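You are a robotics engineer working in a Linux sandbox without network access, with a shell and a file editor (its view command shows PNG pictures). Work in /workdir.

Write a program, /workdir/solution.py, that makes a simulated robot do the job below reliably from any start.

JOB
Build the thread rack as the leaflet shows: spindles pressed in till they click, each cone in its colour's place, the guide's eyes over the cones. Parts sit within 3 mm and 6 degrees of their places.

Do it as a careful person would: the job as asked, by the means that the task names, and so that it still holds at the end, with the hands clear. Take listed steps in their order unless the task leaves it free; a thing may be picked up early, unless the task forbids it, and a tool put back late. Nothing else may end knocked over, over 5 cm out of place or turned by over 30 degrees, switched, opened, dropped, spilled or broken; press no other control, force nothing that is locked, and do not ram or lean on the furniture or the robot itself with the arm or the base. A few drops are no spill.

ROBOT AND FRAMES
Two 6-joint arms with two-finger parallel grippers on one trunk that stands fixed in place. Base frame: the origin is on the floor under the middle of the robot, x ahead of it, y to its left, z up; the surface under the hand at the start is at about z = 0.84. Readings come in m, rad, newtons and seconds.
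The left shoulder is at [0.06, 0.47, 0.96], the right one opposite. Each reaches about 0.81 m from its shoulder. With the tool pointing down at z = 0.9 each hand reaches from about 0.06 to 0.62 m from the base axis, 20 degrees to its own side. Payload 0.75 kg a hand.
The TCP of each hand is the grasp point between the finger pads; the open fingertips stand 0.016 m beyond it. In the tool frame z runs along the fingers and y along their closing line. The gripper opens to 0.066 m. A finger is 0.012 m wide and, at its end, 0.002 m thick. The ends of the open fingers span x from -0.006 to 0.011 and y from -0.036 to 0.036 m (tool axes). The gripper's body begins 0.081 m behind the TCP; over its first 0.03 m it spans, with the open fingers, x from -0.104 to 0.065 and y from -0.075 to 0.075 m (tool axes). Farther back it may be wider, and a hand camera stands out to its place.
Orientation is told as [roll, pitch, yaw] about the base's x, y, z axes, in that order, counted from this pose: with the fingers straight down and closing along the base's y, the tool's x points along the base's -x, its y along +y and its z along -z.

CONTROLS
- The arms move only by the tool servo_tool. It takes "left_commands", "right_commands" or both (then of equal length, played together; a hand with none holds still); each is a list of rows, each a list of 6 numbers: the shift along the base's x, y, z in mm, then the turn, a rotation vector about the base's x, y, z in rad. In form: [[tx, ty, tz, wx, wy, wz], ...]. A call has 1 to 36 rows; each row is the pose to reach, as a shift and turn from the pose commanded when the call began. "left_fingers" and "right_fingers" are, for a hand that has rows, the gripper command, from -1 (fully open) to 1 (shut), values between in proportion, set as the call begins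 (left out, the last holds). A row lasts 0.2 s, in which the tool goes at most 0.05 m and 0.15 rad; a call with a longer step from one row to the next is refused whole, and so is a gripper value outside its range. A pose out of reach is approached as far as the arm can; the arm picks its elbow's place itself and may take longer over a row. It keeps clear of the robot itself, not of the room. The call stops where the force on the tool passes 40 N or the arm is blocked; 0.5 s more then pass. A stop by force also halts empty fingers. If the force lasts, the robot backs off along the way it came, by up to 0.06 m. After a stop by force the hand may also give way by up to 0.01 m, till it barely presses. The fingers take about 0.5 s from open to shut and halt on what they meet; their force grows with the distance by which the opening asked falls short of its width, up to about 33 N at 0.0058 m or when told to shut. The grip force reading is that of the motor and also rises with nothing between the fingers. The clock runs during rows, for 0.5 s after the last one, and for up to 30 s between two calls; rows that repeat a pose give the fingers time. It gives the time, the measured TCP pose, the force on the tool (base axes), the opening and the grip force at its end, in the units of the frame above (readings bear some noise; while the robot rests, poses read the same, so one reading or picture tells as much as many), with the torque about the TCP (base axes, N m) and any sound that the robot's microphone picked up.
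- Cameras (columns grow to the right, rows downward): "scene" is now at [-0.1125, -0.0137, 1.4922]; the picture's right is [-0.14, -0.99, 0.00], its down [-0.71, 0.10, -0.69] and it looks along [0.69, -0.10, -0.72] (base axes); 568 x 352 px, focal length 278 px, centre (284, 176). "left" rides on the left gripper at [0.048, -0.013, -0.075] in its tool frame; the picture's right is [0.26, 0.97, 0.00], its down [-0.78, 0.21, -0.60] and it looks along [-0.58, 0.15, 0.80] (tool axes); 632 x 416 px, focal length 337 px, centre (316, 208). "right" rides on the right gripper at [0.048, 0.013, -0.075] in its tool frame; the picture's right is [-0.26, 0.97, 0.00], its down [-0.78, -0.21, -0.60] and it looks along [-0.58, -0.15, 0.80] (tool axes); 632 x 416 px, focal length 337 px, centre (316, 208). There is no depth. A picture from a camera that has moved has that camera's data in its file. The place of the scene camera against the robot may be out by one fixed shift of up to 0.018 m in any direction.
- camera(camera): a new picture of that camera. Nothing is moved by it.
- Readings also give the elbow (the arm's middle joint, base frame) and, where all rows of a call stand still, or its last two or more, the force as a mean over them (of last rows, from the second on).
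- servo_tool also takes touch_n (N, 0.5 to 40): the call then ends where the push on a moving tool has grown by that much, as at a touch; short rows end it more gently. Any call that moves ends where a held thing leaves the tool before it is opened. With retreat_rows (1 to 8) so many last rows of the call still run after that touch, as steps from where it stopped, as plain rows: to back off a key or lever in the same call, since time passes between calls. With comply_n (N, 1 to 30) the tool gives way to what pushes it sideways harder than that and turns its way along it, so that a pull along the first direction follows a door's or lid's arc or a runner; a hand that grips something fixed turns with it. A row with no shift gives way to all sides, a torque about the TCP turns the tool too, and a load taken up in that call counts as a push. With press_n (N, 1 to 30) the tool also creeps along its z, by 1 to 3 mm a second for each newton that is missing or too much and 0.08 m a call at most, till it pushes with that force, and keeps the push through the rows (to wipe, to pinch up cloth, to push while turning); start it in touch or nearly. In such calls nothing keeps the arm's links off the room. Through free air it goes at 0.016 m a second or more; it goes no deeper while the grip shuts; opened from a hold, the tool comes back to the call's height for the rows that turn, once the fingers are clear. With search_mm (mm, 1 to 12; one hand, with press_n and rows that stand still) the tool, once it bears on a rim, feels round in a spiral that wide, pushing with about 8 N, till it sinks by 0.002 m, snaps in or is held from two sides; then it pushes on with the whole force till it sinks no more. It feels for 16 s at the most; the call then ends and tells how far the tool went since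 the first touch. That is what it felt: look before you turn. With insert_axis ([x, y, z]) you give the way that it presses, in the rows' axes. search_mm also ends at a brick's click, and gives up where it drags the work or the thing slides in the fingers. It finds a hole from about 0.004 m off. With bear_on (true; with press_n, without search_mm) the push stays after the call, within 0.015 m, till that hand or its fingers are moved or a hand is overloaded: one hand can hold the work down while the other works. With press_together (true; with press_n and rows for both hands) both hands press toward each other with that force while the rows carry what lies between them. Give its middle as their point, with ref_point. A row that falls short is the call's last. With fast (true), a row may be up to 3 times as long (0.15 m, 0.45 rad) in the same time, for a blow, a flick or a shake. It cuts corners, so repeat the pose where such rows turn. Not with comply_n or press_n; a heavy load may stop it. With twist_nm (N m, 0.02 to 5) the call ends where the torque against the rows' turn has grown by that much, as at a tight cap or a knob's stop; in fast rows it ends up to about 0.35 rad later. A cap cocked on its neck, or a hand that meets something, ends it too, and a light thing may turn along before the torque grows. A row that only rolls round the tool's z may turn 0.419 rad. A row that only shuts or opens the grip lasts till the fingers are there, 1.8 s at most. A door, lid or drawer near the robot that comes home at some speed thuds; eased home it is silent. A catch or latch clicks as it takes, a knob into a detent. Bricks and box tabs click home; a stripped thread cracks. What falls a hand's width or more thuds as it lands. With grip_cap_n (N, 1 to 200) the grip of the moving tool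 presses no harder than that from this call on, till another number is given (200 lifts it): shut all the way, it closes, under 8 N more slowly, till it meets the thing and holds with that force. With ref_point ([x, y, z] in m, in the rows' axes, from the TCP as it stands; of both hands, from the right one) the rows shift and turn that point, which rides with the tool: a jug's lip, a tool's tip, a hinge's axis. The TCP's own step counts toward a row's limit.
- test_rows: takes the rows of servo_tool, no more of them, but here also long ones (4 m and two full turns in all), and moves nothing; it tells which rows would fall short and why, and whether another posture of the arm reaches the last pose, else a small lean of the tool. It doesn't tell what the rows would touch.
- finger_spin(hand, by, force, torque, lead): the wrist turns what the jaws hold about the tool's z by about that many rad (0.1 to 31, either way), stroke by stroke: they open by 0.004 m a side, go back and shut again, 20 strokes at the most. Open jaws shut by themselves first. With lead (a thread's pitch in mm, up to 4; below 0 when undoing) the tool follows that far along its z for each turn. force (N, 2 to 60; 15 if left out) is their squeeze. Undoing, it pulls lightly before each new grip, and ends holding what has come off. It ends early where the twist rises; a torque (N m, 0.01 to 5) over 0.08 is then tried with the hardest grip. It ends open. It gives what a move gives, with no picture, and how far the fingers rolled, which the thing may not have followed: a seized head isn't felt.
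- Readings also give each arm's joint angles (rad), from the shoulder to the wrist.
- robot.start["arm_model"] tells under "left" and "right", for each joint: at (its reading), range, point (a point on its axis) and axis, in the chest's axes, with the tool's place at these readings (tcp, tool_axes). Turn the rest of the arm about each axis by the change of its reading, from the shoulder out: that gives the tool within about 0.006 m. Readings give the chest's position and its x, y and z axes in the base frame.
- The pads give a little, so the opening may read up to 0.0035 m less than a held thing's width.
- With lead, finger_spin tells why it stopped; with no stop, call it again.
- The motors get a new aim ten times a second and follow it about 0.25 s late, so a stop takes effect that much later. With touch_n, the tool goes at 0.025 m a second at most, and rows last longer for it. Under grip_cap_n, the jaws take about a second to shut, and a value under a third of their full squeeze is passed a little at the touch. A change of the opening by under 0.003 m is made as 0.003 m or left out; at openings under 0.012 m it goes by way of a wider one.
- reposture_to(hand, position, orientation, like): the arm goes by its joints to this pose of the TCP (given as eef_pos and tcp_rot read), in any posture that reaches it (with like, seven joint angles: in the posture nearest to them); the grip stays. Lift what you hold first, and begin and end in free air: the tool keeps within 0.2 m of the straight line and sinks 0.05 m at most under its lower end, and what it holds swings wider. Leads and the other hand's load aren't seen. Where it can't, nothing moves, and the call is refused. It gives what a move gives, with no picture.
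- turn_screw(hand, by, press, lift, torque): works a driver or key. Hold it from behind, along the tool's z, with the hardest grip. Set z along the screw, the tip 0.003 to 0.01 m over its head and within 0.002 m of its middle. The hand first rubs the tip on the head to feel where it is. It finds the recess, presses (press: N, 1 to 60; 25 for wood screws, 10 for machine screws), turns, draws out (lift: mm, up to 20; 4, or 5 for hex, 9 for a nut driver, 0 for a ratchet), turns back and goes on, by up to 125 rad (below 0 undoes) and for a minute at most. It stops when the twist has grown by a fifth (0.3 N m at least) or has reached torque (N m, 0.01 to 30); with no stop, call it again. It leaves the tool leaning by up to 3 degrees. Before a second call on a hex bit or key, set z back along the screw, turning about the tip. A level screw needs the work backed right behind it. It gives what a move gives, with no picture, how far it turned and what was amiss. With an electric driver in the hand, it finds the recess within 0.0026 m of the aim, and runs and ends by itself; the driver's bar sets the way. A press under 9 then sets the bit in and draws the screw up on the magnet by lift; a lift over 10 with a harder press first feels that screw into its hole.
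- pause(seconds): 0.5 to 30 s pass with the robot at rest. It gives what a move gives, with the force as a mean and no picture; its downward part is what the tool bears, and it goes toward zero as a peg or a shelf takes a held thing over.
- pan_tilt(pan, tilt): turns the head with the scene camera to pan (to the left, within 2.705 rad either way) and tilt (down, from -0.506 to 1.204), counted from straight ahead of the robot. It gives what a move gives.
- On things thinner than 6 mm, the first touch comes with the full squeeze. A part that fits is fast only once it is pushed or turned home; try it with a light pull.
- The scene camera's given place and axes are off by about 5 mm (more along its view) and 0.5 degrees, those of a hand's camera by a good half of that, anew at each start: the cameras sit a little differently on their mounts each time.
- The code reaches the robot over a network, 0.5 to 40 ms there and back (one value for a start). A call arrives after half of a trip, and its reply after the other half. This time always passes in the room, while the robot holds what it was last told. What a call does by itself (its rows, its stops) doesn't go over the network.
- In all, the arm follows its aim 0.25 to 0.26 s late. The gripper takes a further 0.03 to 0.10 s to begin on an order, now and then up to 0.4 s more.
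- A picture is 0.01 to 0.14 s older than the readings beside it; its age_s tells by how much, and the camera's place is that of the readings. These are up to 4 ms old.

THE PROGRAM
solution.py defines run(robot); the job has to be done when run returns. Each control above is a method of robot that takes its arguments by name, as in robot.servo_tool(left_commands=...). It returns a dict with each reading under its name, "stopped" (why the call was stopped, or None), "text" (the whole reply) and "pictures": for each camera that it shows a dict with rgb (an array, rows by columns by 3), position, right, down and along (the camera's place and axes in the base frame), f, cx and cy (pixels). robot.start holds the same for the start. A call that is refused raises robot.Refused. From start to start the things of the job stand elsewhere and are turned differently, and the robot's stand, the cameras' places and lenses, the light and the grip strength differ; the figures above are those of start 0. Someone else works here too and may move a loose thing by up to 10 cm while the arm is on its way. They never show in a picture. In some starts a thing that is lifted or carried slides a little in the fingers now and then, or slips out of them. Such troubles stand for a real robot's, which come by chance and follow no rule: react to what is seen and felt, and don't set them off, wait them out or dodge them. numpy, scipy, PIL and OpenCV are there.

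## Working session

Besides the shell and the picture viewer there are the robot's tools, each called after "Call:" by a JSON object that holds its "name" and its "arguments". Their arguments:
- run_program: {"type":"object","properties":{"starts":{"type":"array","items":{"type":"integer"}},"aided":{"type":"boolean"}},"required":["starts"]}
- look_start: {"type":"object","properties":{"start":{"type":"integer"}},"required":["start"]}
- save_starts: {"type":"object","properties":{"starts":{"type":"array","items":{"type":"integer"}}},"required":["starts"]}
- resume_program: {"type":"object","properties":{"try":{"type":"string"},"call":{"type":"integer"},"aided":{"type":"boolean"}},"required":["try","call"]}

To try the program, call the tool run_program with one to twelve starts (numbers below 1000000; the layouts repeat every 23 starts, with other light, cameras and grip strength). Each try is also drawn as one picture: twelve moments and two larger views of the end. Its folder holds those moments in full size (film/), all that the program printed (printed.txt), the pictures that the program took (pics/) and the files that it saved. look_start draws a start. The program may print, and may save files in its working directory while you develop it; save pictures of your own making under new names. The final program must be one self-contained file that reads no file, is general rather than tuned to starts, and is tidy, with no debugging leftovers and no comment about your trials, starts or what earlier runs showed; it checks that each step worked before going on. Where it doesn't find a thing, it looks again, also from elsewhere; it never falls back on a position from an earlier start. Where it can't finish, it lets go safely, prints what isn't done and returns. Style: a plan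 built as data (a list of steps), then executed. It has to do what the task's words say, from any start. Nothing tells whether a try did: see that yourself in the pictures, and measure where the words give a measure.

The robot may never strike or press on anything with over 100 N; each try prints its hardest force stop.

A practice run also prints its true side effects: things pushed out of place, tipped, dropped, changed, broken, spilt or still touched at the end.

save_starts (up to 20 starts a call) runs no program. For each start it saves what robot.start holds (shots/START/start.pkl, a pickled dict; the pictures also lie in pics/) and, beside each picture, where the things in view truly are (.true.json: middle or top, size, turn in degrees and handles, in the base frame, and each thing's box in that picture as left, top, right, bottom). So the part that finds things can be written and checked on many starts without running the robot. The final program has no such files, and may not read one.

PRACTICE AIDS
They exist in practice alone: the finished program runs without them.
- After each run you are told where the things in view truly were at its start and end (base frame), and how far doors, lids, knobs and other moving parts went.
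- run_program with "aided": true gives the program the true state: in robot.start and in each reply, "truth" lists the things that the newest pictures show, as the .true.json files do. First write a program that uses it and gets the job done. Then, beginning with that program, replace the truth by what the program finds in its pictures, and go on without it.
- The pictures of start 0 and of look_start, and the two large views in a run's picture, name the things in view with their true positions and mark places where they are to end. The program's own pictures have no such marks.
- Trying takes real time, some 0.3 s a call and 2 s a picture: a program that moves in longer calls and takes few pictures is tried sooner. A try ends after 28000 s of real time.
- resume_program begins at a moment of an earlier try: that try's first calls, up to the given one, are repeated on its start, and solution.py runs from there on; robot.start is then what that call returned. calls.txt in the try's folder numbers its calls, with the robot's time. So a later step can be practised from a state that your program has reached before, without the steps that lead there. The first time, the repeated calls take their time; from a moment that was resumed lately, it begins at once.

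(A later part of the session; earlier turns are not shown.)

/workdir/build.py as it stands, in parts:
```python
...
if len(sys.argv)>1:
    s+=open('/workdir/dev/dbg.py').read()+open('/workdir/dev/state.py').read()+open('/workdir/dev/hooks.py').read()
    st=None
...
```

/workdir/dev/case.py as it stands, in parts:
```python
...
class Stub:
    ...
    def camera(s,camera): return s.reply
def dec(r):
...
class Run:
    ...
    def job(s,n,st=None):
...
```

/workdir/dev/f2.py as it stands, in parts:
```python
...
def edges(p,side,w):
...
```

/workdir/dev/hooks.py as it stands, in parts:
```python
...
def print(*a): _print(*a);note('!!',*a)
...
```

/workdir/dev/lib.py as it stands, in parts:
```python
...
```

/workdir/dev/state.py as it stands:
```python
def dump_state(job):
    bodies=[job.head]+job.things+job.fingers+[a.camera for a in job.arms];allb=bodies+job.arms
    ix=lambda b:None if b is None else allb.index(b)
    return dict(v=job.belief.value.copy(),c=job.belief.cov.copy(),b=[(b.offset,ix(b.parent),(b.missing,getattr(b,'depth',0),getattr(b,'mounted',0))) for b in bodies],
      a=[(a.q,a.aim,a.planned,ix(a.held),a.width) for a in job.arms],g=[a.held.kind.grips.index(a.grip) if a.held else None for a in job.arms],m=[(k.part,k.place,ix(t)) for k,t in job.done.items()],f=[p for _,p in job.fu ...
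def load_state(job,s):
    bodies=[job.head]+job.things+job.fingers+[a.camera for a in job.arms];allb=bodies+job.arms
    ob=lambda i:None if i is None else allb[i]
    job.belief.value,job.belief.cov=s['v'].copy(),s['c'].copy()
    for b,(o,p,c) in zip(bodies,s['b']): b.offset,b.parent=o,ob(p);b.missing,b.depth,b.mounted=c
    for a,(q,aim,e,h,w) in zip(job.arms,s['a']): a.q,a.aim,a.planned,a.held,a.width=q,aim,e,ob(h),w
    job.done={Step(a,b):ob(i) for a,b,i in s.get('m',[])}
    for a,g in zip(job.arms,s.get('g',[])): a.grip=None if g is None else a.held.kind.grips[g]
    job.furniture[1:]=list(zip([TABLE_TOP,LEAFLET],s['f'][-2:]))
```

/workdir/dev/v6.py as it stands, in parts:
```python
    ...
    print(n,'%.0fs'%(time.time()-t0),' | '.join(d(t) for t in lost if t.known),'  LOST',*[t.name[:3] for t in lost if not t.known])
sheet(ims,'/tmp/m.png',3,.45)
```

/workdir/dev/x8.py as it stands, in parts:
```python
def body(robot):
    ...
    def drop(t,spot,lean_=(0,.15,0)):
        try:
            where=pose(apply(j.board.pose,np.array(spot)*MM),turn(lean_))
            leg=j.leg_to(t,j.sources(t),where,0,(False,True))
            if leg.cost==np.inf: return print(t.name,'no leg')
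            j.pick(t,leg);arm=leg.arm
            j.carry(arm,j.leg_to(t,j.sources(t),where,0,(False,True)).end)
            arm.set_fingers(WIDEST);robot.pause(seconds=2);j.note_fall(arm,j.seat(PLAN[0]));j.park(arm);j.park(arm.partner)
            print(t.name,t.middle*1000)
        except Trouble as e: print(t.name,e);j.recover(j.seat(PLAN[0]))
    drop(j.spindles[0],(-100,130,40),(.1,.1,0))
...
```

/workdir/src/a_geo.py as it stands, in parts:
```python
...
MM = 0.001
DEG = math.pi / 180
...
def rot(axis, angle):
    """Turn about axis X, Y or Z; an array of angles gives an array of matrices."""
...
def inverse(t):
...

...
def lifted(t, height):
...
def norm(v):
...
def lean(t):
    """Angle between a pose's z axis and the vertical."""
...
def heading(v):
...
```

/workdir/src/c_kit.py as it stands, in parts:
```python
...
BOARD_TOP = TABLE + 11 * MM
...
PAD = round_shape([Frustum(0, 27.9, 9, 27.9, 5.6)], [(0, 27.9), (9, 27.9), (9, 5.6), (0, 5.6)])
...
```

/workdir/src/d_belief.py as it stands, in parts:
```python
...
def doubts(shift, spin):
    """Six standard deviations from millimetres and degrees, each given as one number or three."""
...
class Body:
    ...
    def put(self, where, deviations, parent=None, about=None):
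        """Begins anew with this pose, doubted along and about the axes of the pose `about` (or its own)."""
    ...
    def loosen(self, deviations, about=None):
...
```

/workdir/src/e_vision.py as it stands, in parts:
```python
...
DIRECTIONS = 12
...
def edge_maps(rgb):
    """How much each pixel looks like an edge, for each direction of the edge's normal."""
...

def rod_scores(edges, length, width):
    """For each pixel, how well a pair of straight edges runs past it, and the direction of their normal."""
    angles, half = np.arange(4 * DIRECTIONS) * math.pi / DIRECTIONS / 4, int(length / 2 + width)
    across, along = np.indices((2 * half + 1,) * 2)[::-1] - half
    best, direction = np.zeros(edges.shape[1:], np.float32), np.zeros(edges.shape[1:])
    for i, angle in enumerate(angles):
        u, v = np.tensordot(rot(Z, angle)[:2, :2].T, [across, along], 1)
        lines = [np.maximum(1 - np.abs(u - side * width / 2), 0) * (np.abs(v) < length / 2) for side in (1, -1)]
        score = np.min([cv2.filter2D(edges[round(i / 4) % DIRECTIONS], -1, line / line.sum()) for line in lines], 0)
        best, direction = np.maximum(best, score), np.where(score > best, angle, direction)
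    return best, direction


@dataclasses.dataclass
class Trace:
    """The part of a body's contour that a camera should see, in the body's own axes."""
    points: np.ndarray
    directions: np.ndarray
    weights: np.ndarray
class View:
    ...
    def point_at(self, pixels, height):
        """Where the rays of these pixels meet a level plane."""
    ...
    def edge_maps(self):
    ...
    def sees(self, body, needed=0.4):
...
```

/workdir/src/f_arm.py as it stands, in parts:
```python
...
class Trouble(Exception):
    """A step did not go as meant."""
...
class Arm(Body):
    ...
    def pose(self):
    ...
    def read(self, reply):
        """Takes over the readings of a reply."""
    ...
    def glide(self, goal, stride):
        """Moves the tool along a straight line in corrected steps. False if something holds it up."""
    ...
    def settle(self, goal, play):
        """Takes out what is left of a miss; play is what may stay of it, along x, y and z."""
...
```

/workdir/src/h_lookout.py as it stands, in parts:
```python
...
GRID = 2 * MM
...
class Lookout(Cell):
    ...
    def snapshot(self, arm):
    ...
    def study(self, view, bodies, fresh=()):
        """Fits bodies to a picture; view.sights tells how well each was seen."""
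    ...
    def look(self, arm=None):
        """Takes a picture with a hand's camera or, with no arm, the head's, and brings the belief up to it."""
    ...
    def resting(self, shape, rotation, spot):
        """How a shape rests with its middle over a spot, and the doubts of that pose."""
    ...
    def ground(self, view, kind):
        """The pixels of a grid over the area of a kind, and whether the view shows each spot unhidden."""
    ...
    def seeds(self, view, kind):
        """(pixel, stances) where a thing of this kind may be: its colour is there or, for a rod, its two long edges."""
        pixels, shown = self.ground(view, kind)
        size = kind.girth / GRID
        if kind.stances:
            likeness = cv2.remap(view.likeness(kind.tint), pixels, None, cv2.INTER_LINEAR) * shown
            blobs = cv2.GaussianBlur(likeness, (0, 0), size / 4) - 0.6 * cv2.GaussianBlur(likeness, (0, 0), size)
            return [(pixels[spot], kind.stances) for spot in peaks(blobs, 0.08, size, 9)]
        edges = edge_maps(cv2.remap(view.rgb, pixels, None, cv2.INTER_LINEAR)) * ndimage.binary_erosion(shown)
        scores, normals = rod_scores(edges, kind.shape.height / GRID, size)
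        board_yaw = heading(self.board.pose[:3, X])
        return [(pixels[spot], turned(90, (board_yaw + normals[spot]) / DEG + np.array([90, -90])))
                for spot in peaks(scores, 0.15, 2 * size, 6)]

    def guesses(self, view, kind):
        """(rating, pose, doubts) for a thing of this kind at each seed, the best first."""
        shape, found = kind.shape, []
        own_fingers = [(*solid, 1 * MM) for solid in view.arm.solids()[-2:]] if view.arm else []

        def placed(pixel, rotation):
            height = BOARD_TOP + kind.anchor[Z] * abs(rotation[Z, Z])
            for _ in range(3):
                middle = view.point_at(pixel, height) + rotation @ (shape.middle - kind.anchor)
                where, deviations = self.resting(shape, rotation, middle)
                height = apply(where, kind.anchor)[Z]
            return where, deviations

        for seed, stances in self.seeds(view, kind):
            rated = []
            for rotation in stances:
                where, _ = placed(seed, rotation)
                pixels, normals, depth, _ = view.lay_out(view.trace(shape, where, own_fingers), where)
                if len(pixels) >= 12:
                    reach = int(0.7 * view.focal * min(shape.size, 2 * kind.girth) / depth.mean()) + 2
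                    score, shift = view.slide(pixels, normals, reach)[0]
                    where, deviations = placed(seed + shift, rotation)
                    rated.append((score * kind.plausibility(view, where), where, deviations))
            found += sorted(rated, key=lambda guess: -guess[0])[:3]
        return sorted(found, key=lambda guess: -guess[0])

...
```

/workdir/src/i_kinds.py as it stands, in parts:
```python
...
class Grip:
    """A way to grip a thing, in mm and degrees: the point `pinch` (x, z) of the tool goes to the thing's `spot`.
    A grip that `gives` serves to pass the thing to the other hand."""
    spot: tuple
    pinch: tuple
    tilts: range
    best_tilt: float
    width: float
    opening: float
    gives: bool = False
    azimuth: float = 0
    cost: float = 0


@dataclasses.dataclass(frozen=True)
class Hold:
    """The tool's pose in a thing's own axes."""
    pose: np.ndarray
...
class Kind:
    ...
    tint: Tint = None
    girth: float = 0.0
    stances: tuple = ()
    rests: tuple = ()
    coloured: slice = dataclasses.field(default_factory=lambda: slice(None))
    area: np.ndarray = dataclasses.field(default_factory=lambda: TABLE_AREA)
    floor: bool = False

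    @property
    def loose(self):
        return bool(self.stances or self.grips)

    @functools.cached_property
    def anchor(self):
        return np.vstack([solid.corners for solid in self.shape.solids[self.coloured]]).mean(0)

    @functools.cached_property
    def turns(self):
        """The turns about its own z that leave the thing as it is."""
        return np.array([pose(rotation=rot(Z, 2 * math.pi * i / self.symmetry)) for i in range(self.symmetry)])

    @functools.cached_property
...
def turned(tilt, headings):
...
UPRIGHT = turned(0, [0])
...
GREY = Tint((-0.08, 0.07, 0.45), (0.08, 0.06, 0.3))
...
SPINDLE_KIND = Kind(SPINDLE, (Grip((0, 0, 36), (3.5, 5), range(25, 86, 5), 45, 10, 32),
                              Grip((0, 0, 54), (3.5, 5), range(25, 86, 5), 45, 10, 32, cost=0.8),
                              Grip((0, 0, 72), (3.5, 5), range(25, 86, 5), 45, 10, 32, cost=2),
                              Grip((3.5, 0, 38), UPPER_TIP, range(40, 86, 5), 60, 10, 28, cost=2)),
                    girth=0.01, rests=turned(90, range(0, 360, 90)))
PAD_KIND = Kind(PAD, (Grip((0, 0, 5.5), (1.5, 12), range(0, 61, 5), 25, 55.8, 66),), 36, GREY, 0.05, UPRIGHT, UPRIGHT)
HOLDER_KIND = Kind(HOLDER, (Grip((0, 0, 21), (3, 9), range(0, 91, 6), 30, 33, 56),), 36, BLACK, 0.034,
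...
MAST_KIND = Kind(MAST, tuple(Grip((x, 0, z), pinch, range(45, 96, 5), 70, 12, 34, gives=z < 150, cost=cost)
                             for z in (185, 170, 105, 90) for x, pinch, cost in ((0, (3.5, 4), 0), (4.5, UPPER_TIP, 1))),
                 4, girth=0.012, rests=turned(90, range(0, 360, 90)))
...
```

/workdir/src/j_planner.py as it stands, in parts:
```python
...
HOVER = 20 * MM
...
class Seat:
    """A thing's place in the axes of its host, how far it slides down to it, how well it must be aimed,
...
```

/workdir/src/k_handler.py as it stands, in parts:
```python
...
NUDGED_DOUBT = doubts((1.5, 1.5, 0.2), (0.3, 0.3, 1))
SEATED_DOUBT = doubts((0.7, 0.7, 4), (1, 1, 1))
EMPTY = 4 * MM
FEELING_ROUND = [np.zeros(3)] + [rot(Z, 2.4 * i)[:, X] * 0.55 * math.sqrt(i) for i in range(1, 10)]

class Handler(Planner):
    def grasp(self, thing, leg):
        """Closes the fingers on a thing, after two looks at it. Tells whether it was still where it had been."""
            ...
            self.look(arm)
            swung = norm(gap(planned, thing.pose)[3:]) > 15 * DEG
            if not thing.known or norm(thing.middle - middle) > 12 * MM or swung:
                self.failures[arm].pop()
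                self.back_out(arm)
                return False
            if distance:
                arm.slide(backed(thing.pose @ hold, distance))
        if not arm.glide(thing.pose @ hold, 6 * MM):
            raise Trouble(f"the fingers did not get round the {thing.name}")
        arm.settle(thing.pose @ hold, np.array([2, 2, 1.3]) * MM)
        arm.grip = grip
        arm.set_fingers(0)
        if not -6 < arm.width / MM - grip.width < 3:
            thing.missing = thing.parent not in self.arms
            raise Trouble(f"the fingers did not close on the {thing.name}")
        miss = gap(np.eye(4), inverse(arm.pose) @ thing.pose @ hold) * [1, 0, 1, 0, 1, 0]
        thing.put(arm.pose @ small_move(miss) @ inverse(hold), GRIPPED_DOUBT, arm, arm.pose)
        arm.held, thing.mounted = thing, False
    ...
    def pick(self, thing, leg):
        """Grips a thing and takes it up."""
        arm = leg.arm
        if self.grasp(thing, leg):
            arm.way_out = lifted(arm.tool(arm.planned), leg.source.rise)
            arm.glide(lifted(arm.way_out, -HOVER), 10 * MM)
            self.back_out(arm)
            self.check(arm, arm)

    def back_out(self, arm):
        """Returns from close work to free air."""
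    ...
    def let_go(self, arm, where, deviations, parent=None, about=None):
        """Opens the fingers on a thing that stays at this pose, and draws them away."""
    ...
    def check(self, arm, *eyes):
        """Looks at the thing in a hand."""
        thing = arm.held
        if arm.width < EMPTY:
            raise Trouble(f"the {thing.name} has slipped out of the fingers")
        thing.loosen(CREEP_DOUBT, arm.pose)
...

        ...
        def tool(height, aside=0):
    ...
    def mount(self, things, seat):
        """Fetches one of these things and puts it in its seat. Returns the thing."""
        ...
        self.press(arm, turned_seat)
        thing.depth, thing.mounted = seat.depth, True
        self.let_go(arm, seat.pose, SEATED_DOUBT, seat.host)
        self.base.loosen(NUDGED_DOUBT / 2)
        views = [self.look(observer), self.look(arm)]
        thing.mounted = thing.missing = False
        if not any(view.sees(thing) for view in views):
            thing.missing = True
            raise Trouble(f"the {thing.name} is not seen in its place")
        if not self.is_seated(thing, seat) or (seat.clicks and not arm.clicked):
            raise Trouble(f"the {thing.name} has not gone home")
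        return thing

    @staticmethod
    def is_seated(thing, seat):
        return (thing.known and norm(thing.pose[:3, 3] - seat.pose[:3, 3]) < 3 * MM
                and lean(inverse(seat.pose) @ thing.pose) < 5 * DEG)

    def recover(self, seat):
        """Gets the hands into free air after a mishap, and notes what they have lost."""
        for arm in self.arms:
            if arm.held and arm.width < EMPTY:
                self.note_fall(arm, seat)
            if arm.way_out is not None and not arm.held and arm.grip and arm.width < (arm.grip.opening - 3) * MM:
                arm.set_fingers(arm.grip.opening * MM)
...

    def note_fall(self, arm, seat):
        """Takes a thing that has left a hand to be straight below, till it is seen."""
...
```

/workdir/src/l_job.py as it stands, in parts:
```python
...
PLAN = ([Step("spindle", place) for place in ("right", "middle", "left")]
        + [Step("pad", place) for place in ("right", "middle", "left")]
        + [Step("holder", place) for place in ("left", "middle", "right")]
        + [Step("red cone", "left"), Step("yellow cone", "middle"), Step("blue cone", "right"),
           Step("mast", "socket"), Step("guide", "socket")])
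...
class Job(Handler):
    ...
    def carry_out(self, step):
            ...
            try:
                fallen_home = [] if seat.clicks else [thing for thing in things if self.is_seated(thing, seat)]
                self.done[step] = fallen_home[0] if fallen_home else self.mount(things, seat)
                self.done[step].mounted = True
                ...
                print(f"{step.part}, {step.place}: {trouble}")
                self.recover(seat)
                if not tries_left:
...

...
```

```bash
cd /workdir; cp -r src bak/src029; python3 - <<'E'
import re
def sub(f,a,b,n=1):
    s=open(f).read();assert s.count(a)>=1,(f,a);open(f,'w').write(s.replace(a,b) if n==0 else s.replace(a,b,n))
k='src/k_handler.py'
sub(k,'''EMPTY = 4 * MM
''','''CLICKED_DOUBT = doubts(0.2, 0.3)
''')
sub(k,'''        if not arm.glide(thing.pose @ hold, 6 * MM):
            raise Trouble(f"the fingers did not get round the {thing.name}")
        arm.settle(thing.pose @ hold, np.array([2, 2, 1.3]) * MM)
''','''        goal = lifted(thing.pose @ hold, -grip.dip * MM)
        if not arm.glide(goal, 6 * MM):
            raise Trouble(f"the fingers did not get round the {thing.name}")
        arm.settle(goal, np.array([2, 2, 1.3]) * MM)
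''')
sub(k,'''        arm = leg.arm
        if self.grasp(thing, leg):
            arm.way_out = lifted(arm.tool(arm.planned), leg.source.rise)
            arm.glide(lifted(arm.way_out, -HOVER), 10 * MM)
            self.back_out(arm)
            self.check(arm, arm)
''','''        arm, host, stood = leg.arm, thing.parent, thing.pose
        if self.grasp(thing, leg):
            gripped = arm.tool(arm.planned)
            arm.way_out = lifted(gripped, leg.source.rise)
            if not arm.glide(lifted(arm.way_out, -HOVER), 10 * MM):
                arm.glide(gripped, 5 * MM)
                self.let_go(arm, stood, SEATED_DOUBT, host)
                thing.may_move = host is not self.base
                raise Trouble(f"the {thing.name} is fast")
            self.back_out(arm)
            self.check(arm, arm)
''')
sub(k,'''        if arm.width < EMPTY:
            raise''','''        if not arm.gripping:
            raise''')
sub(k,'''        thing.depth, thing.mounted = seat.depth, True
        self.let_go(arm, seat.pose, SEATED_DOUBT, seat.host)
        self.base.loosen(NUDGED_DOUBT / 2)
        views = [self.look(observer), self.look(arm)]
        thing.mounted = thing.missing = False
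        if not any(view.sees(thing) for view in views):
            thing.missing = True
            raise Trouble(f"the {thing.name} is not seen in its place")
        if not self.is_seated(thing, seat) or (seat.clicks and not arm.clicked):
            raise Trouble(f"the {thing.name} has not gone home")
        return thing

    @staticmethod
    def is_seated(thing, seat):
        return (thing.known and norm(thing.pose[:3, 3] - seat.pose[:3, 3]) < 3 * MM
                and lean(inverse(seat.pose) @ thing.pose) < 5 * DEG)

    def recover(self, seat):
        """Gets the hands into free air after a mishap, and notes what they have lost."""
        for arm in self.arms:
            if arm.held and arm.width < EMPTY:
                self.note_fall(arm, seat)
''','''        thing.depth, thing.mounted, thing.may_move = seat.depth, True, not (seat.clicks and arm.clicked)
        self.let_go(arm, seat.pose, SEATED_DOUBT if thing.may_move else CLICKED_DOUBT, seat.host)
        self.base.loosen(NUDGED_DOUBT / 2)
        views = [self.look(observer), self.look(arm)]
        thing.mounted, thing.missing = False, thing.may_move and not any(view.sees(thing) for view in views)
        if not self.is_seated(thing, seat):
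            raise Trouble(f"the {thing.name} has not gone home")
        return thing

    @staticmethod
    def is_seated(thing, seat):
        if thing.missing or thing.offset is None or thing.parent in (None, thing.kind) and not seat.host.known:
            return False
        return (norm(thing.pose[:3, 3] - seat.pose[:3, 3]) < 3 * MM and lean(inverse(seat.pose) @ thing.pose) < 5 * DEG
                and not (seat.clicks and thing.may_move))

    def recover(self, seats):
        """Gets the hands into free air after a mishap, and notes what they have lost."""
        for arm in self.arms:
            if arm.held and not arm.gripping:
                self.note_fall(arm, seats)
''')
sub(k,'''        if thing.missing or thing.offset is None or thing.parent in (None, thing.kind) and not seat.host.known:
            return False
        return (norm(thing.pose[:3, 3] - seat.pose[:3, 3]) < 3 * MM and lean(inverse(seat.pose) @ thing.pose) < 5 * DEG
                and not (seat.clicks and thing.may_move))
''','''        if thing.missing or thing.offset is None or isinstance(thing.parent, Arm) or (seat.clicks and thing.may_move):
            return False
        return norm(thing.pose[:3, 3] - seat.pose[:3, 3]) < 3 * MM and lean(inverse(seat.pose) @ thing.pose) < 5 * DEG
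''')
s=open(k).read();i=s.index('    def note_fall')
s=s[:i]+'''    def note_fall(self, arm, seats):
        """Takes a thing that has left a hand to be straight below, perhaps in one of these seats, till it is seen."""
        thing, arm.held = arm.held, None
        seat = min(seats, key=lambda seat: norm((thing.pose[:3, 3] - seat.pose[:3, 3])[:2]))
        if norm((thing.pose[:3, 3] - seat.pose[:3, 3])[:2]) < 6 * MM:
            thing.put(seat.pose, SEATED_DOUBT, seat.host)
            thing.depth = seat.depth
        else:
            thing.put(*self.resting(thing.shape, rot(Z, heading(thing.pose[:3, X])), thing.middle))
        thing.missing = True
        self.robot.pause(seconds=2)
'''
open(k,'w').write(s)
sub('src/f_arm.py','''    @property
    def clicked(self):''','''    @property
    def gripping(self):
        return self.width > (0.55 * self.grip.width - 1) * MM

    @property
    def clicked(self):''')
sub('src/i_kinds.py','''    A grip that `gives` serves to pass the thing to the other hand."""''','''    A grip that `gives` serves to pass the thing to the other hand. The fingers `dip` lower, if the ground lets them."""''')
sub('src/i_kinds.py','''    cost: float = 0


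@dataclasses.dataclass(frozen=True)
class Hold''','''    cost: float = 0
    dip: float = 0


@dataclasses.dataclass(frozen=True)
class Hold''')
sub('src/i_kinds.py','''PAD_KIND = Kind(PAD, (Grip((0, 0, 5.5), (1.5, 12), range(0, 61, 5), 25, 55.8, 66),), 36, GREY, 0.05, UPRIGHT, UPRIGHT)''',
'''PAD_KIND = Kind(PAD, (Grip((0, 0, 5.5), (1.5, 12), range(0, 61, 5), 25, 55.8, 66, dip=1.5),), 36, GREY, 0.05,
                UPRIGHT, UPRIGHT)''')
l='src/l_job.py'
sub(l,'''                fallen_home = [] if seat.clicks else [thing for thing in things if self.is_seated(thing, seat)]
                self.done[step] = fallen_home[0] if fallen_home else self.mount(things, seat)''','''                home = [thing for thing in things if self.is_seated(thing, seat)]
                self.done[step] = home[0] if home else self.mount(things, seat)''')
sub(l,'''                self.recover(seat)''','''                self.recover([seat] + [Seat(stand, pose(), stand.shape.height, 0) for stand in self.stands])''')
sub('dev/state.py',"(b.missing,getattr(b,'depth',0),getattr(b,'mounted',0))","(b.missing,getattr(b,'depth',0),getattr(b,'mounted',0),b.may_move)")
sub('dev/state.py',"b.missing,b.depth,b.mounted=c","b.missing,b.depth,b.mounted=c[:3];b.may_move=c[3] if len(c)>3 else b.may_move")
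sub('dev/x8.py',"j.note_fall(arm,j.seat(PLAN[0]))","j.note_fall(arm,[j.seat(PLAN[0])])")
sub('dev/x8.py',"j.recover(j.seat(PLAN[0]))","j.recover([j.seat(PLAN[0])])")
E
grep -n "may_move" src/*.py
```

```text
src/d_belief.py:29:    may_move = False
src/e_vision.py:324:                if support < 0.78 and count >= 25 and body.may_move and body not in fresh]
src/g_cell.py:13:        self.kind, self.depth, self.mounted, self.may_move = kind, 0.0, False, kind.loose
src/k_handler.py:58:                thing.may_move = host is not self.base
src/k_handler.py:235:        thing.depth, thing.mounted, thing.may_move = seat.depth, True, not (seat.clicks and arm.clicked)
src/k_handler.py:236:        self.let_go(arm, seat.pose, SEATED_DOUBT if thing.may_move else CLICKED_DOUBT, seat.host)
src/k_handler.py:239:        thing.mounted, thing.missing = False, thing.may_move and not any(view.sees(thing) for view in views)
src/k_handler.py:246:        if thing.missing or thing.offset is None or isinstance(thing.parent, Arm) or (seat.clicks and thing.may_move):
```

```bash
cd /workdir; export OMP_NUM_THREADS=1 OPENBLAS_NUM_THREADS=1; cat > /tmp/a.py <<'E'
exec(open('/workdir/dev/case.py').read())
R=Run('029_start29');print(sorted(R.looks))
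ims=[]
for n in (122,125,127,133,137,139):
    p=list(dec(R.log[n][2])['pictures'].values())[0]['rgb']
    ims.append(cv2.resize(p,(632,416))[...,::-1])
cv2.imwrite('/tmp/m.png',np.vstack([np.hstack(ims[i:i+2]) for i in (0,2,4)]))
E
cd dev; python3 /tmp/a.py
```

```text
[2, 4, 13, 23, 25, 34, 44, 46, 58, 68, 70, 79, 86, 88, 96, 104, 106, 114, 122, 125, 127, 129, 131, 133, 135, 137, 139, 141, 143]
```

View /tmp/m.png

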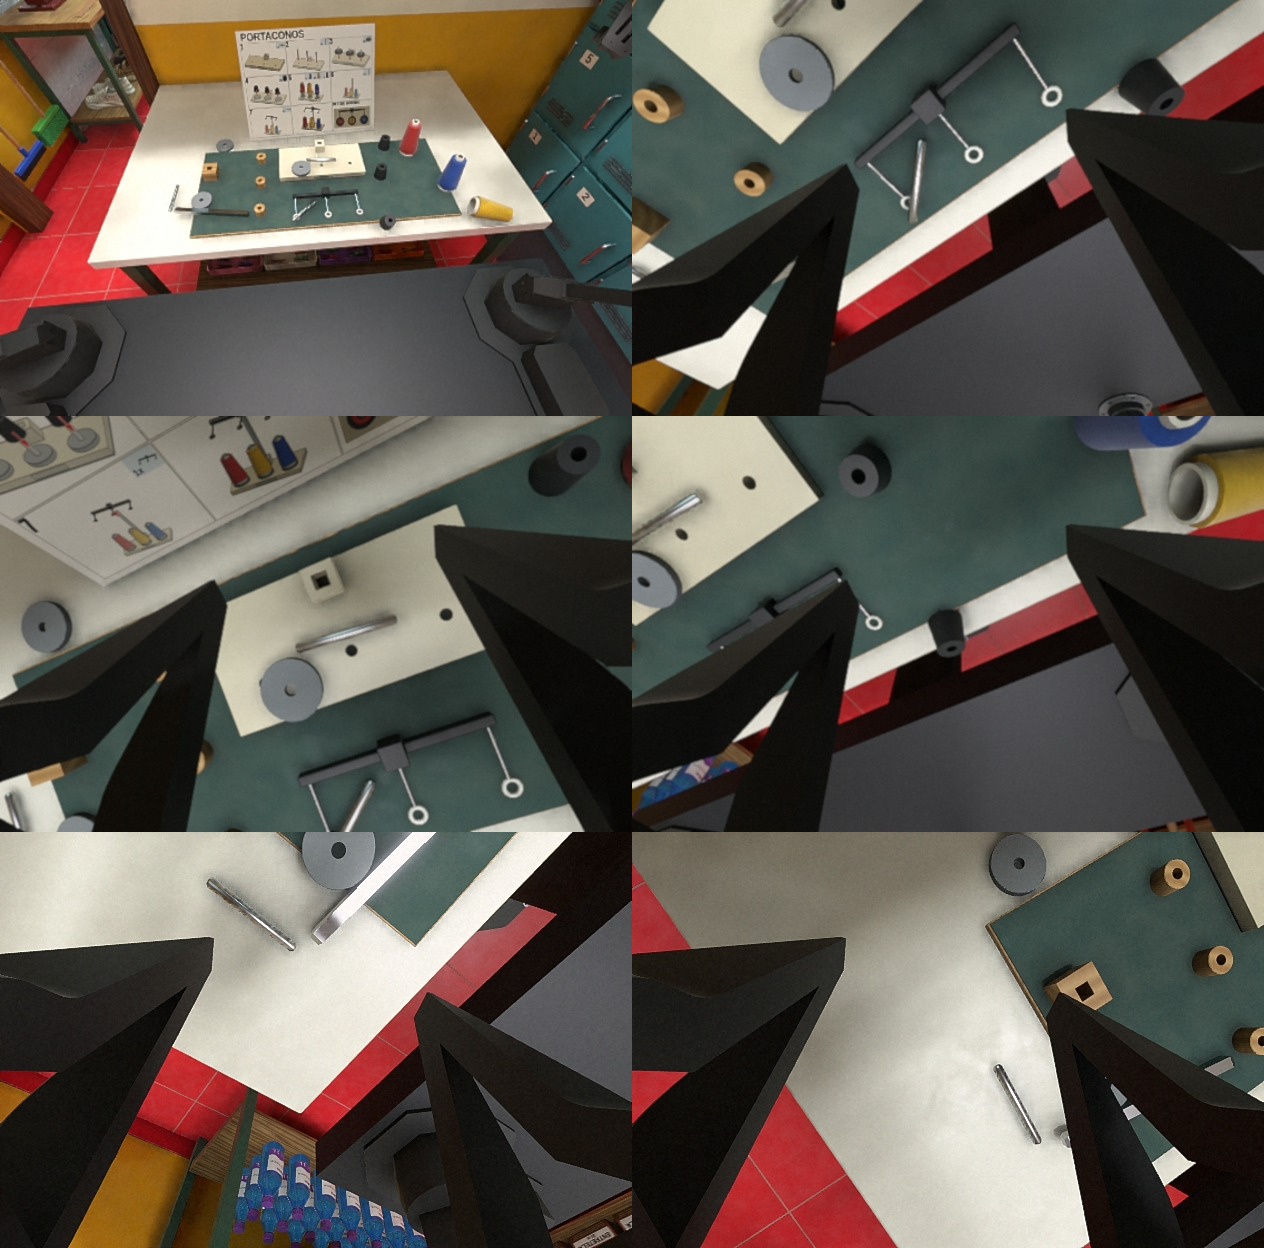

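```bash
cd /workdir; export OMP_NUM_THREADS=1 OPENBLAS_NUM_THREADS=1; python3 - <<'E'
s=open('src/e_vision.py').read()
i=s.index('def rod_scores');j=s.index('@dataclasses.dataclass\nclass Trace')
s=s[:i]+'''def rod_scores(edges, length, width):
    """For each pixel, how well a pair of straight edges of this length runs past it and then ends,
    and the direction of their normal."""
    angles, half = np.arange(4 * DIRECTIONS) * math.pi / DIRECTIONS / 4, int(length / 2 + 3 * width)
    across, along = np.indices((2 * half + 1,) * 2)[::-1] - half
    best, direction = np.zeros(edges.shape[1:], np.float32), np.zeros(edges.shape[1:])
    for i, angle in enumerate(angles):
        u, v = np.tensordot(rot(Z, angle)[:2, :2].T, [across, along], 1)
        stretches = [np.abs(v) < length / 2] + [np.abs(end * v - length / 2 - 1.6 * width) < width for end in (1, -1)]
        lines = [[np.maximum(1 - np.abs(u - side * width / 2), 0) * part for part in stretches] for side in (1, -1)]
        middle, *ends = np.min([[cv2.filter2D(edges[round(i / 4) % DIRECTIONS], -1, line / line.sum())
                                 for line in side] for side in lines], 0)
        score = middle - np.maximum(*ends)
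        best, direction = np.maximum(best, score), np.where(score > best, angle, direction)
    return best, direction


'''+s[j:]
open('src/e_vision.py','w').write(s)
E
cat > dev/v7.py <<'E'
exec(open('/workdir/dev/case.py').read())
R=Run(sys.argv[1]);ns=list(map(int,sys.argv[2].split(',')))
TR={'spi':[(354,-29),(443,335),(519,-91)],'mas':[(375,218)]} if '029' in sys.argv[1] else {'spi':[(9e9,0)],'mas':[(9e9,0)]}
_p=peaks
def peaks(sc,*a):
    o=_p(sc,*a);SC[:]=[sc[x] for x in o];return o
SC=[]
for n in ns:
    j,arm=R.job(n)
    for t in j.things:
        if t.missing: t.offset=None
    v=j.snapshot(arm);j.study(v,j.placed+(j.fingers if arm else []));out=[];t0=time.time()
    for nm,k in (('spi',SPINDLE_KIND),('mas',MAST_KIND)):
        for (px,st),sc in zip(j.seeds(v,k),list(SC)) if j.seeds(v,k) else ():
            p=v.point_at(px,BOARD_TOP+.005)[:2]*1000;d=norm(np.array(TR[nm])-p).min()
            out.append('%s%s%.0f'%(nm[0],'*' if d<30 else '',sc*100)+(str(p.round().astype(int)) if d>=30 and sc>.25 else ''))
    print(n,v.camera.name[0],'%.1fs'%((time.time()-t0)/2),*out)
E
cd dev; python3 v7.py 029_start29 122,125,127,129,131,133,135,137,139,141,143
```

```text
122 s 3.6s s87[737 -56] s*85 s80[ 737 -104] s78[ 737 -279] s*74 s73[ 737 -162] m80[ 302 -346] m72[305 157] m69[ 304 -117] m66[739 509] m66[ 475 -119] m63[305 125]
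125 r 3.4s s70[ 280 -101] s67[312 -97] s67[280  97] s65[280   3] s62[312  59] s60[280 -25] m68[311   0] m64[311 -41] m57[311 -81] m54[295  48] m51[297 -61] m49[281  28]
127 r 3.5s s71[ 602 -140] s70[608 -60] s69[ 608 -176] s63[ 650 -166] s62[588 -54] s62[648  48] m73[ 608 -108] m66[ 600 -172] m65[596 -79] m64[ 662 -138] m63[ 600 -144] m60[654 -88]
129 l 3.4s s79[370 167] s77[514  31] s*75 s72[376 211] s71[540  31] s71[366 191] m*77 m*64 m61[310  40] m58[376 255] m57[312 165] m56[362 146]
131 l 3.5s s*77 s73[534  31] s70[612   9] s*69 s67[610 -15] s66[554  37] m67[612  50] m64[644  70] m60[648  94] m58[628  32] m58[612  14] m55[624  88]
133 r 3.5s s72[ 314 -315] s*69 s67[ 280 -155] s64[ 314 -185] s58[ 280 -301] s58[ 280 -179] m51[ 313 -249] m48[ 464 -121] m45[ 315 -273] m44[ 279 -235] m44[ 315 -221] m43[ 462 -145]
135 r 3.5s s72[ 546 -214] s70[ 737 -196] s69[ 520 -212] s69[ 608 -238] s65[696 -52] s65[ 608 -388] m63[646 -55] m60[ 656 -117] m58[ 656 -167] m58[ 660 -294] m56[652 -31] m56[654 -79]
137 l 3.5s s72[312 213] s*71 s69[376 254] s62[280 399] s62[280 439] s62[275 497] m62[250 509] m55[274 505] m51[394 309] m50[324 505] m48[300 501] m42[372 297]
139 l 3.5s s81[564 277] s*77 s76[457 506] s73[487 508] s70[509 508] s69[520  41] m75[464 509] m75[490 509] m70[514 507] m47[438 509] m45[476 336] m44[610 164]
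141 r 3.5s s73[ 295 -276] s72[ 275 -288] s72[311 -56] s71[ 329 -548] s68[ 289 -256] s67[ 533 -458] m68[ 309 -110] m64[ 509 -456] m64[ 535 -456] m62[ 273 -245] m60[ 313 -347] m57[ 275 -343]
143 r 3.5s s77[ 513 -454] s71[ 337 -534] s68[ 491 -454] s67[ 565 -690] s65[ 559 -456] s63[ 733 -257] m66[ 519 -454] m64[ 545 -454] m55[ 643 -535] m54[ 495 -452] m52[ 653 -510] m48[ 736 -238]
```

```bash
cd /workdir; cat dev/lib.py; export OMP_NUM_THREADS=1 OPENBLAS_NUM_THREADS=1; cat > /tmp/a.py <<'E'
exec(open('/workdir/dev/case.py').read())
R=Run('029_start29');ims=[]
for n in (125,127):
    j,arm=R.job(n)
    for t in j.things:
        if t.missing: t.offset=None
    v=j.snapshot(arm);j.study(v,j.placed+(j.fingers if arm else []))
    px,sh=j.ground(v,SPINDLE_KIND);im=cv2.remap(v.rgb,px,None,cv2.INTER_LINEAR);e=edge_maps(im)*ndimage.binary_erosion(sh)
    sc,_=rod_scores(e,45,5)
    g=lambda a:np.dstack([a*255]*3)
    ims+=[im[...,::-1]*(.4+.6*sh[...,None]),g(e[0]),g(sc)]
cv2.imwrite('/tmp/m.png',np.hstack(ims))
E
cd dev; python3 /tmp/a.py
```

```text
import glob,pickle,sys,json,time,os
for _f in sorted(glob.glob('/workdir/src/*.py')): exec(compile(open(_f).read(),_f,'exec'))
np.set_printoptions(precision=2,suppress=True,linewidth=180)
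def sheet(ims,out,cols=3,sc=.5):
    ims=[cv2.resize(i,None,fx=sc,fy=sc,interpolation=cv2.INTER_AREA) for i in ims]
    h=max(i.shape[0] for i in ims); w=max(i.shape[1] for i in ims);rows=(len(ims)+cols-1)//cols
    M=np.zeros((rows*h,cols*w,3),np.uint8)
    for k,i in enumerate(ims): M[k//cols*h:k//cols*h+i.shape[0],k%cols*w:k%cols*w+i.shape[1]]=i
    cv2.imwrite(out,M)
exec(open('/workdir/dev/dbg.py').read())[ WARN:0@5.993] global loadsave.cpp:1063 imwrite_ Unsupported depth image for selected encoder is fallbacked to CV_8U.
```

View /tmp/m.png

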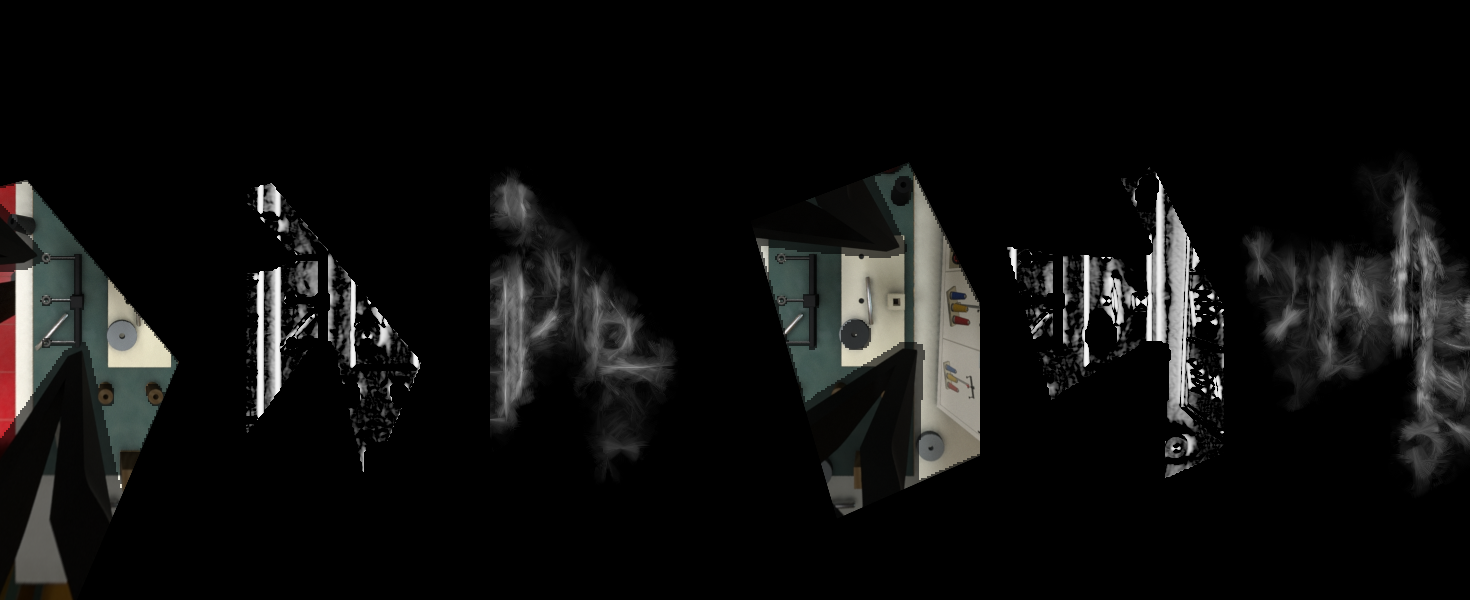

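```bash
cd /workdir; export OMP_NUM_THREADS=1 OPENBLAS_NUM_THREADS=1; python3 - <<'E'
s=open('src/e_vision.py').read()
i=s.index('def rod_scores');j=s.index('@dataclasses.dataclass\nclass Trace')
s=s[:i]+'''def rod_scores(rgb, shown, length, width):
    """For each pixel, how well a rod through it stands out from the ground at its sides and ends, and its heading."""
    ground = cv2.medianBlur(rgb.astype(np.uint8), 2 * int(2 * width) + 1)
    contrast = np.square(np.log((rgb + 20) / (ground + 20.0))).sum(2)
    standing_out = (contrast / (contrast + 0.06) * shown).astype(np.float32)
    best, headings, half = np.zeros(shown.shape, np.float32), np.zeros(shown.shape), int(length / 2 + 3 * width)
    for angle in np.arange(0, 180, 4) * DEG:
        along, across = np.tensordot(rot(Z, -angle)[:2, :2], np.indices((2 * half + 1,) * 2)[::-1] - half, 1)
        patches = [(np.abs(along - a) < size / 2) & (np.abs(across - b) < width / 2) for a, b, size in (
            (-length / 4, 0, length / 2), (length / 4, 0, length / 2), (0, 1.3 * width, length),
            (0, -1.3 * width, length), (length / 2 + 1.6 * width, 0, 2 * width), (-length / 2 - 1.6 * width, 0, 2 * width))]
        means = [cv2.filter2D(standing_out, -1, patch / patch.sum()) for patch in patches]
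        score = np.min(means[:2], 0) - np.max(means[2:], 0)
        best, headings = np.maximum(best, score), np.where(score > best, angle, headings)
    return best, headings


'''+s[j:]
open('src/e_vision.py','w').write(s)
s=open('src/h_lookout.py').read()
i=s.index('        edges = edge_maps(cv2.remap');j=s.index('    def guesses')
s=s[:i]+'''        scores, headings = rod_scores(cv2.remap(view.rgb, pixels, None, cv2.INTER_LINEAR), shown,
                                      kind.shape.height / GRID, size)
        headings = (headings + heading(self.board.pose[:3, X])) / DEG
        return [(pixels[spot], turned(90, headings[spot] + np.array([0, 180]))) for spot in peaks(scores, 0.1, 3 * size, 4)]

'''+s[j:]
open('src/h_lookout.py','w').write(s)
E
sed -i 's/        if t.missing: t.offset=None/        if t.missing or t.name in("spindle","mast"): t.offset=None/' dev/v7.py
cd dev; python3 v7.py 029_start29 122,125,127,129,131,133,135,137,139,141,143
```

```text
122 s 3.5s s*68 s*47 s46[360 155] s40[368 199] m*47 m*30 m29[ 264 -510] m27[435 329]
125 r 3.2s s*42 s38[468 -83] s37[468  17] s28[ 312 -245] m33[470 -51] m28[468 -15] m22 m21
127 r 3.2s s*47 s42[598 -52] s*42 s42[ 312 -177] m69[ 596 -116] m36[594 -79] m34[ 596 -154] m25[466   5]
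129 l 3.2s s55[366 171] s50[384 263] s47[372 207] s33[250 333] m*58 m*34 m24 m24
131 l 3.2s s*51 s49[488 265] s49[594 -29] s44[548  33] m35[516 267] m33[594 -22] m30[738 124] m24
133 r 3.3s s48[ 348 -492] s*45 s38[ 494 -214] s31[ 284 -243] m27[ 349 -486] m24 m19 m19
135 r 3.3s s60[ 600 -404] s54[ 737 -202] s47[ 556 -216] s44[ 502 -216] m31[ 528 -213] m31[ 600 -398] m25 m22
137 l 3.2s s*60 s51[382 262] s42[274 187] s35[323 504] m38[382 261] m27[448 331] m24 m22
139 l 3.2s s*68 s41[520  39] s40[568 271] s25[612 231] m32[450 338] m24 m20 m19
141 r 3.2s s56[ 327 -540] s42[ 271 -454] s41[ 435 -466] s40[ 279 -250] m38[ 525 -454] m32[ 270 -431] m28[ 323 -447] m26[ 365 -462]
143 r 3.2s s72[ 335 -524] s42[ 707 -271] s28[ 445 -464] s27[ 737 -193] m28[ 338 -520] m21 m21 m20
```

```bash
cd /workdir/dev; export OMP_NUM_THREADS=1 OPENBLAS_NUM_THREADS=1; sed -i 's/        if t.missing: t.offset=None/        if t.missing or (os.environ.get("ALL") and t.name in("spindle","mast")): t.offset=None/' v6.py; ALL=1 python3 v6.py 029_start29 122,125,127,129,131,133,135,137,139,141,143
```

```text
122 7s hol94/42ok0 t0 | spi96/42ok3 t90 | spi81/37ok3 t90 | spi78/41[362 165 856] t90 | mas69/102[598  88 870] t92   LOST pad pad
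125 18s pad85/141ok0 t0 | spi59/84[470 -90 874] t87 | spi57/91[470 -93 874] t86 | spi54/107ok5 t90   LOST pad mas
127 12s spi79/107ok1 t88 | spi58/66[372 -41 856] t90 | spi57/72[377 -45 860] t92   LOST pad mas
129 9s spi74/40[230 342 845] t90 | spi66/37[233 338 854] t93 | spi56/97ok6 t90 | mas81/161ok1 t90   LOST pad
131 8s pad87/135ok0 t0 | spi72/91ok1 t90 | spi67/41ok2 t89 | spi69/76ok2 t83 | mas64/148[773 132 853] t93   LOST
133 11s spi56/98ok1 t90 | spi47/72[ 512 -222  856] t84 | spi44/95[ 268 -200  845] t90 | mas47/147[471 -94 875] t89   LOST pad
135 11s spi45/103[ 744 -160  845] t90   LOST pad spi spi mas
137 8s spi74/110ok4 t90 | spi88/59ok0 t90 | spi56/88[286 526 845] t90 | mas92/114ok7 t92   LOST pad
139 10s spi86/106ok2 t90 | spi55/57ok1 t84 | spi58/104[613 193 852] t89 | mas74/64[514 268 856] t102   LOST pad
141 11s spi75/106[ 326 -530  845] t90 | spi76/109[ 329 -534  858] t95 | spi85/45[ 324 -537  845] t90 | mas61/212[ 271 -398  855] t90   LOST pad
143 11s spi60/108[ 326 -526  845] t90 | spi67/110[ 336 -528  861] t87 | spi48/103[ 720 -249  845] t90 | mas48/146[ 748 -229  846] t90   LOST pad
```

```bash
cd /workdir/dev; export OMP_NUM_THREADS=1 OPENBLAS_NUM_THREADS=1; sed -i "s#sheet(ims,'/tmp/m.png',3,.45)#sheet(ims,'/tmp/m.png',2,.55)#" v6.py; ALL=1 python3 v6.py 029_start29 125,133,141,143 >/dev/null
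```

```text
(no output)
```

View /tmp/m.png

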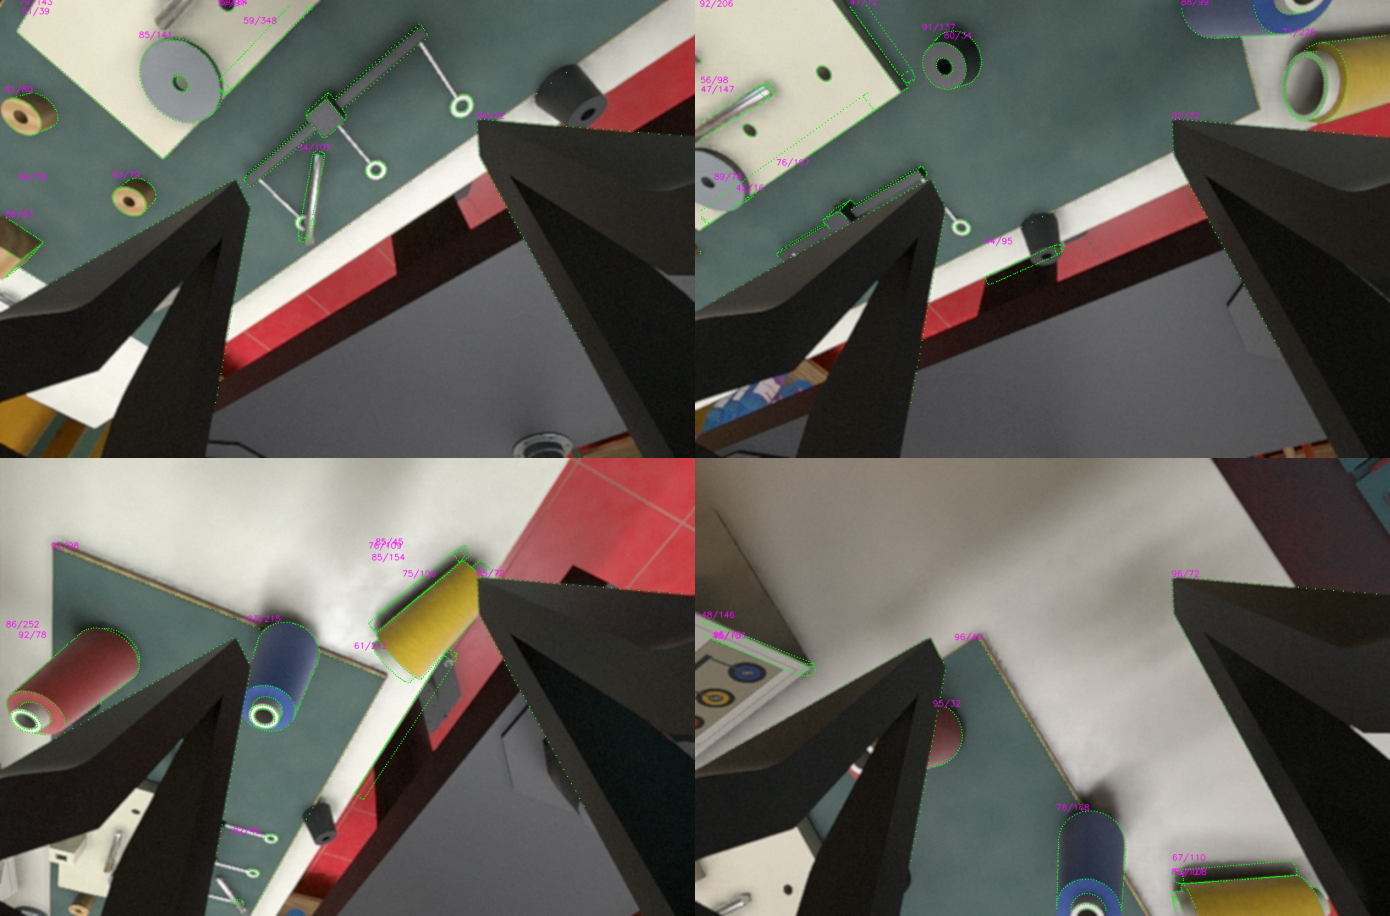

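```bash
cd /workdir; export OMP_NUM_THREADS=1 OPENBLAS_NUM_THREADS=1; cat > /tmp/a.py <<'E'
exec(open('/workdir/dev/case.py').read())
R=Run('029_start29')
def P(n): return list(dec(R.log[n][2])['pictures'].values())[0]['rgb'][...,::-1]
z=lambda im,x,y,w,h,s:cv2.resize(im[y:y+h,x:x+w],None,fx=s,fy=s,interpolation=cv2.INTER_CUBIC)
a=[z(P(137),195,35,110,95,4),z(P(139),335,222,110,95,4),z(P(137),295,30,110,95,4),z(P(127),290,175,110,95,4)]
b=[cv2.resize(P(n),(440,290)) for n in (13,34,58,79)]
cv2.imwrite('/tmp/m.png',np.vstack([np.hstack(a),np.hstack(b)]))
E
cd dev; python3 /tmp/a.py
```

```text
(no output)
```

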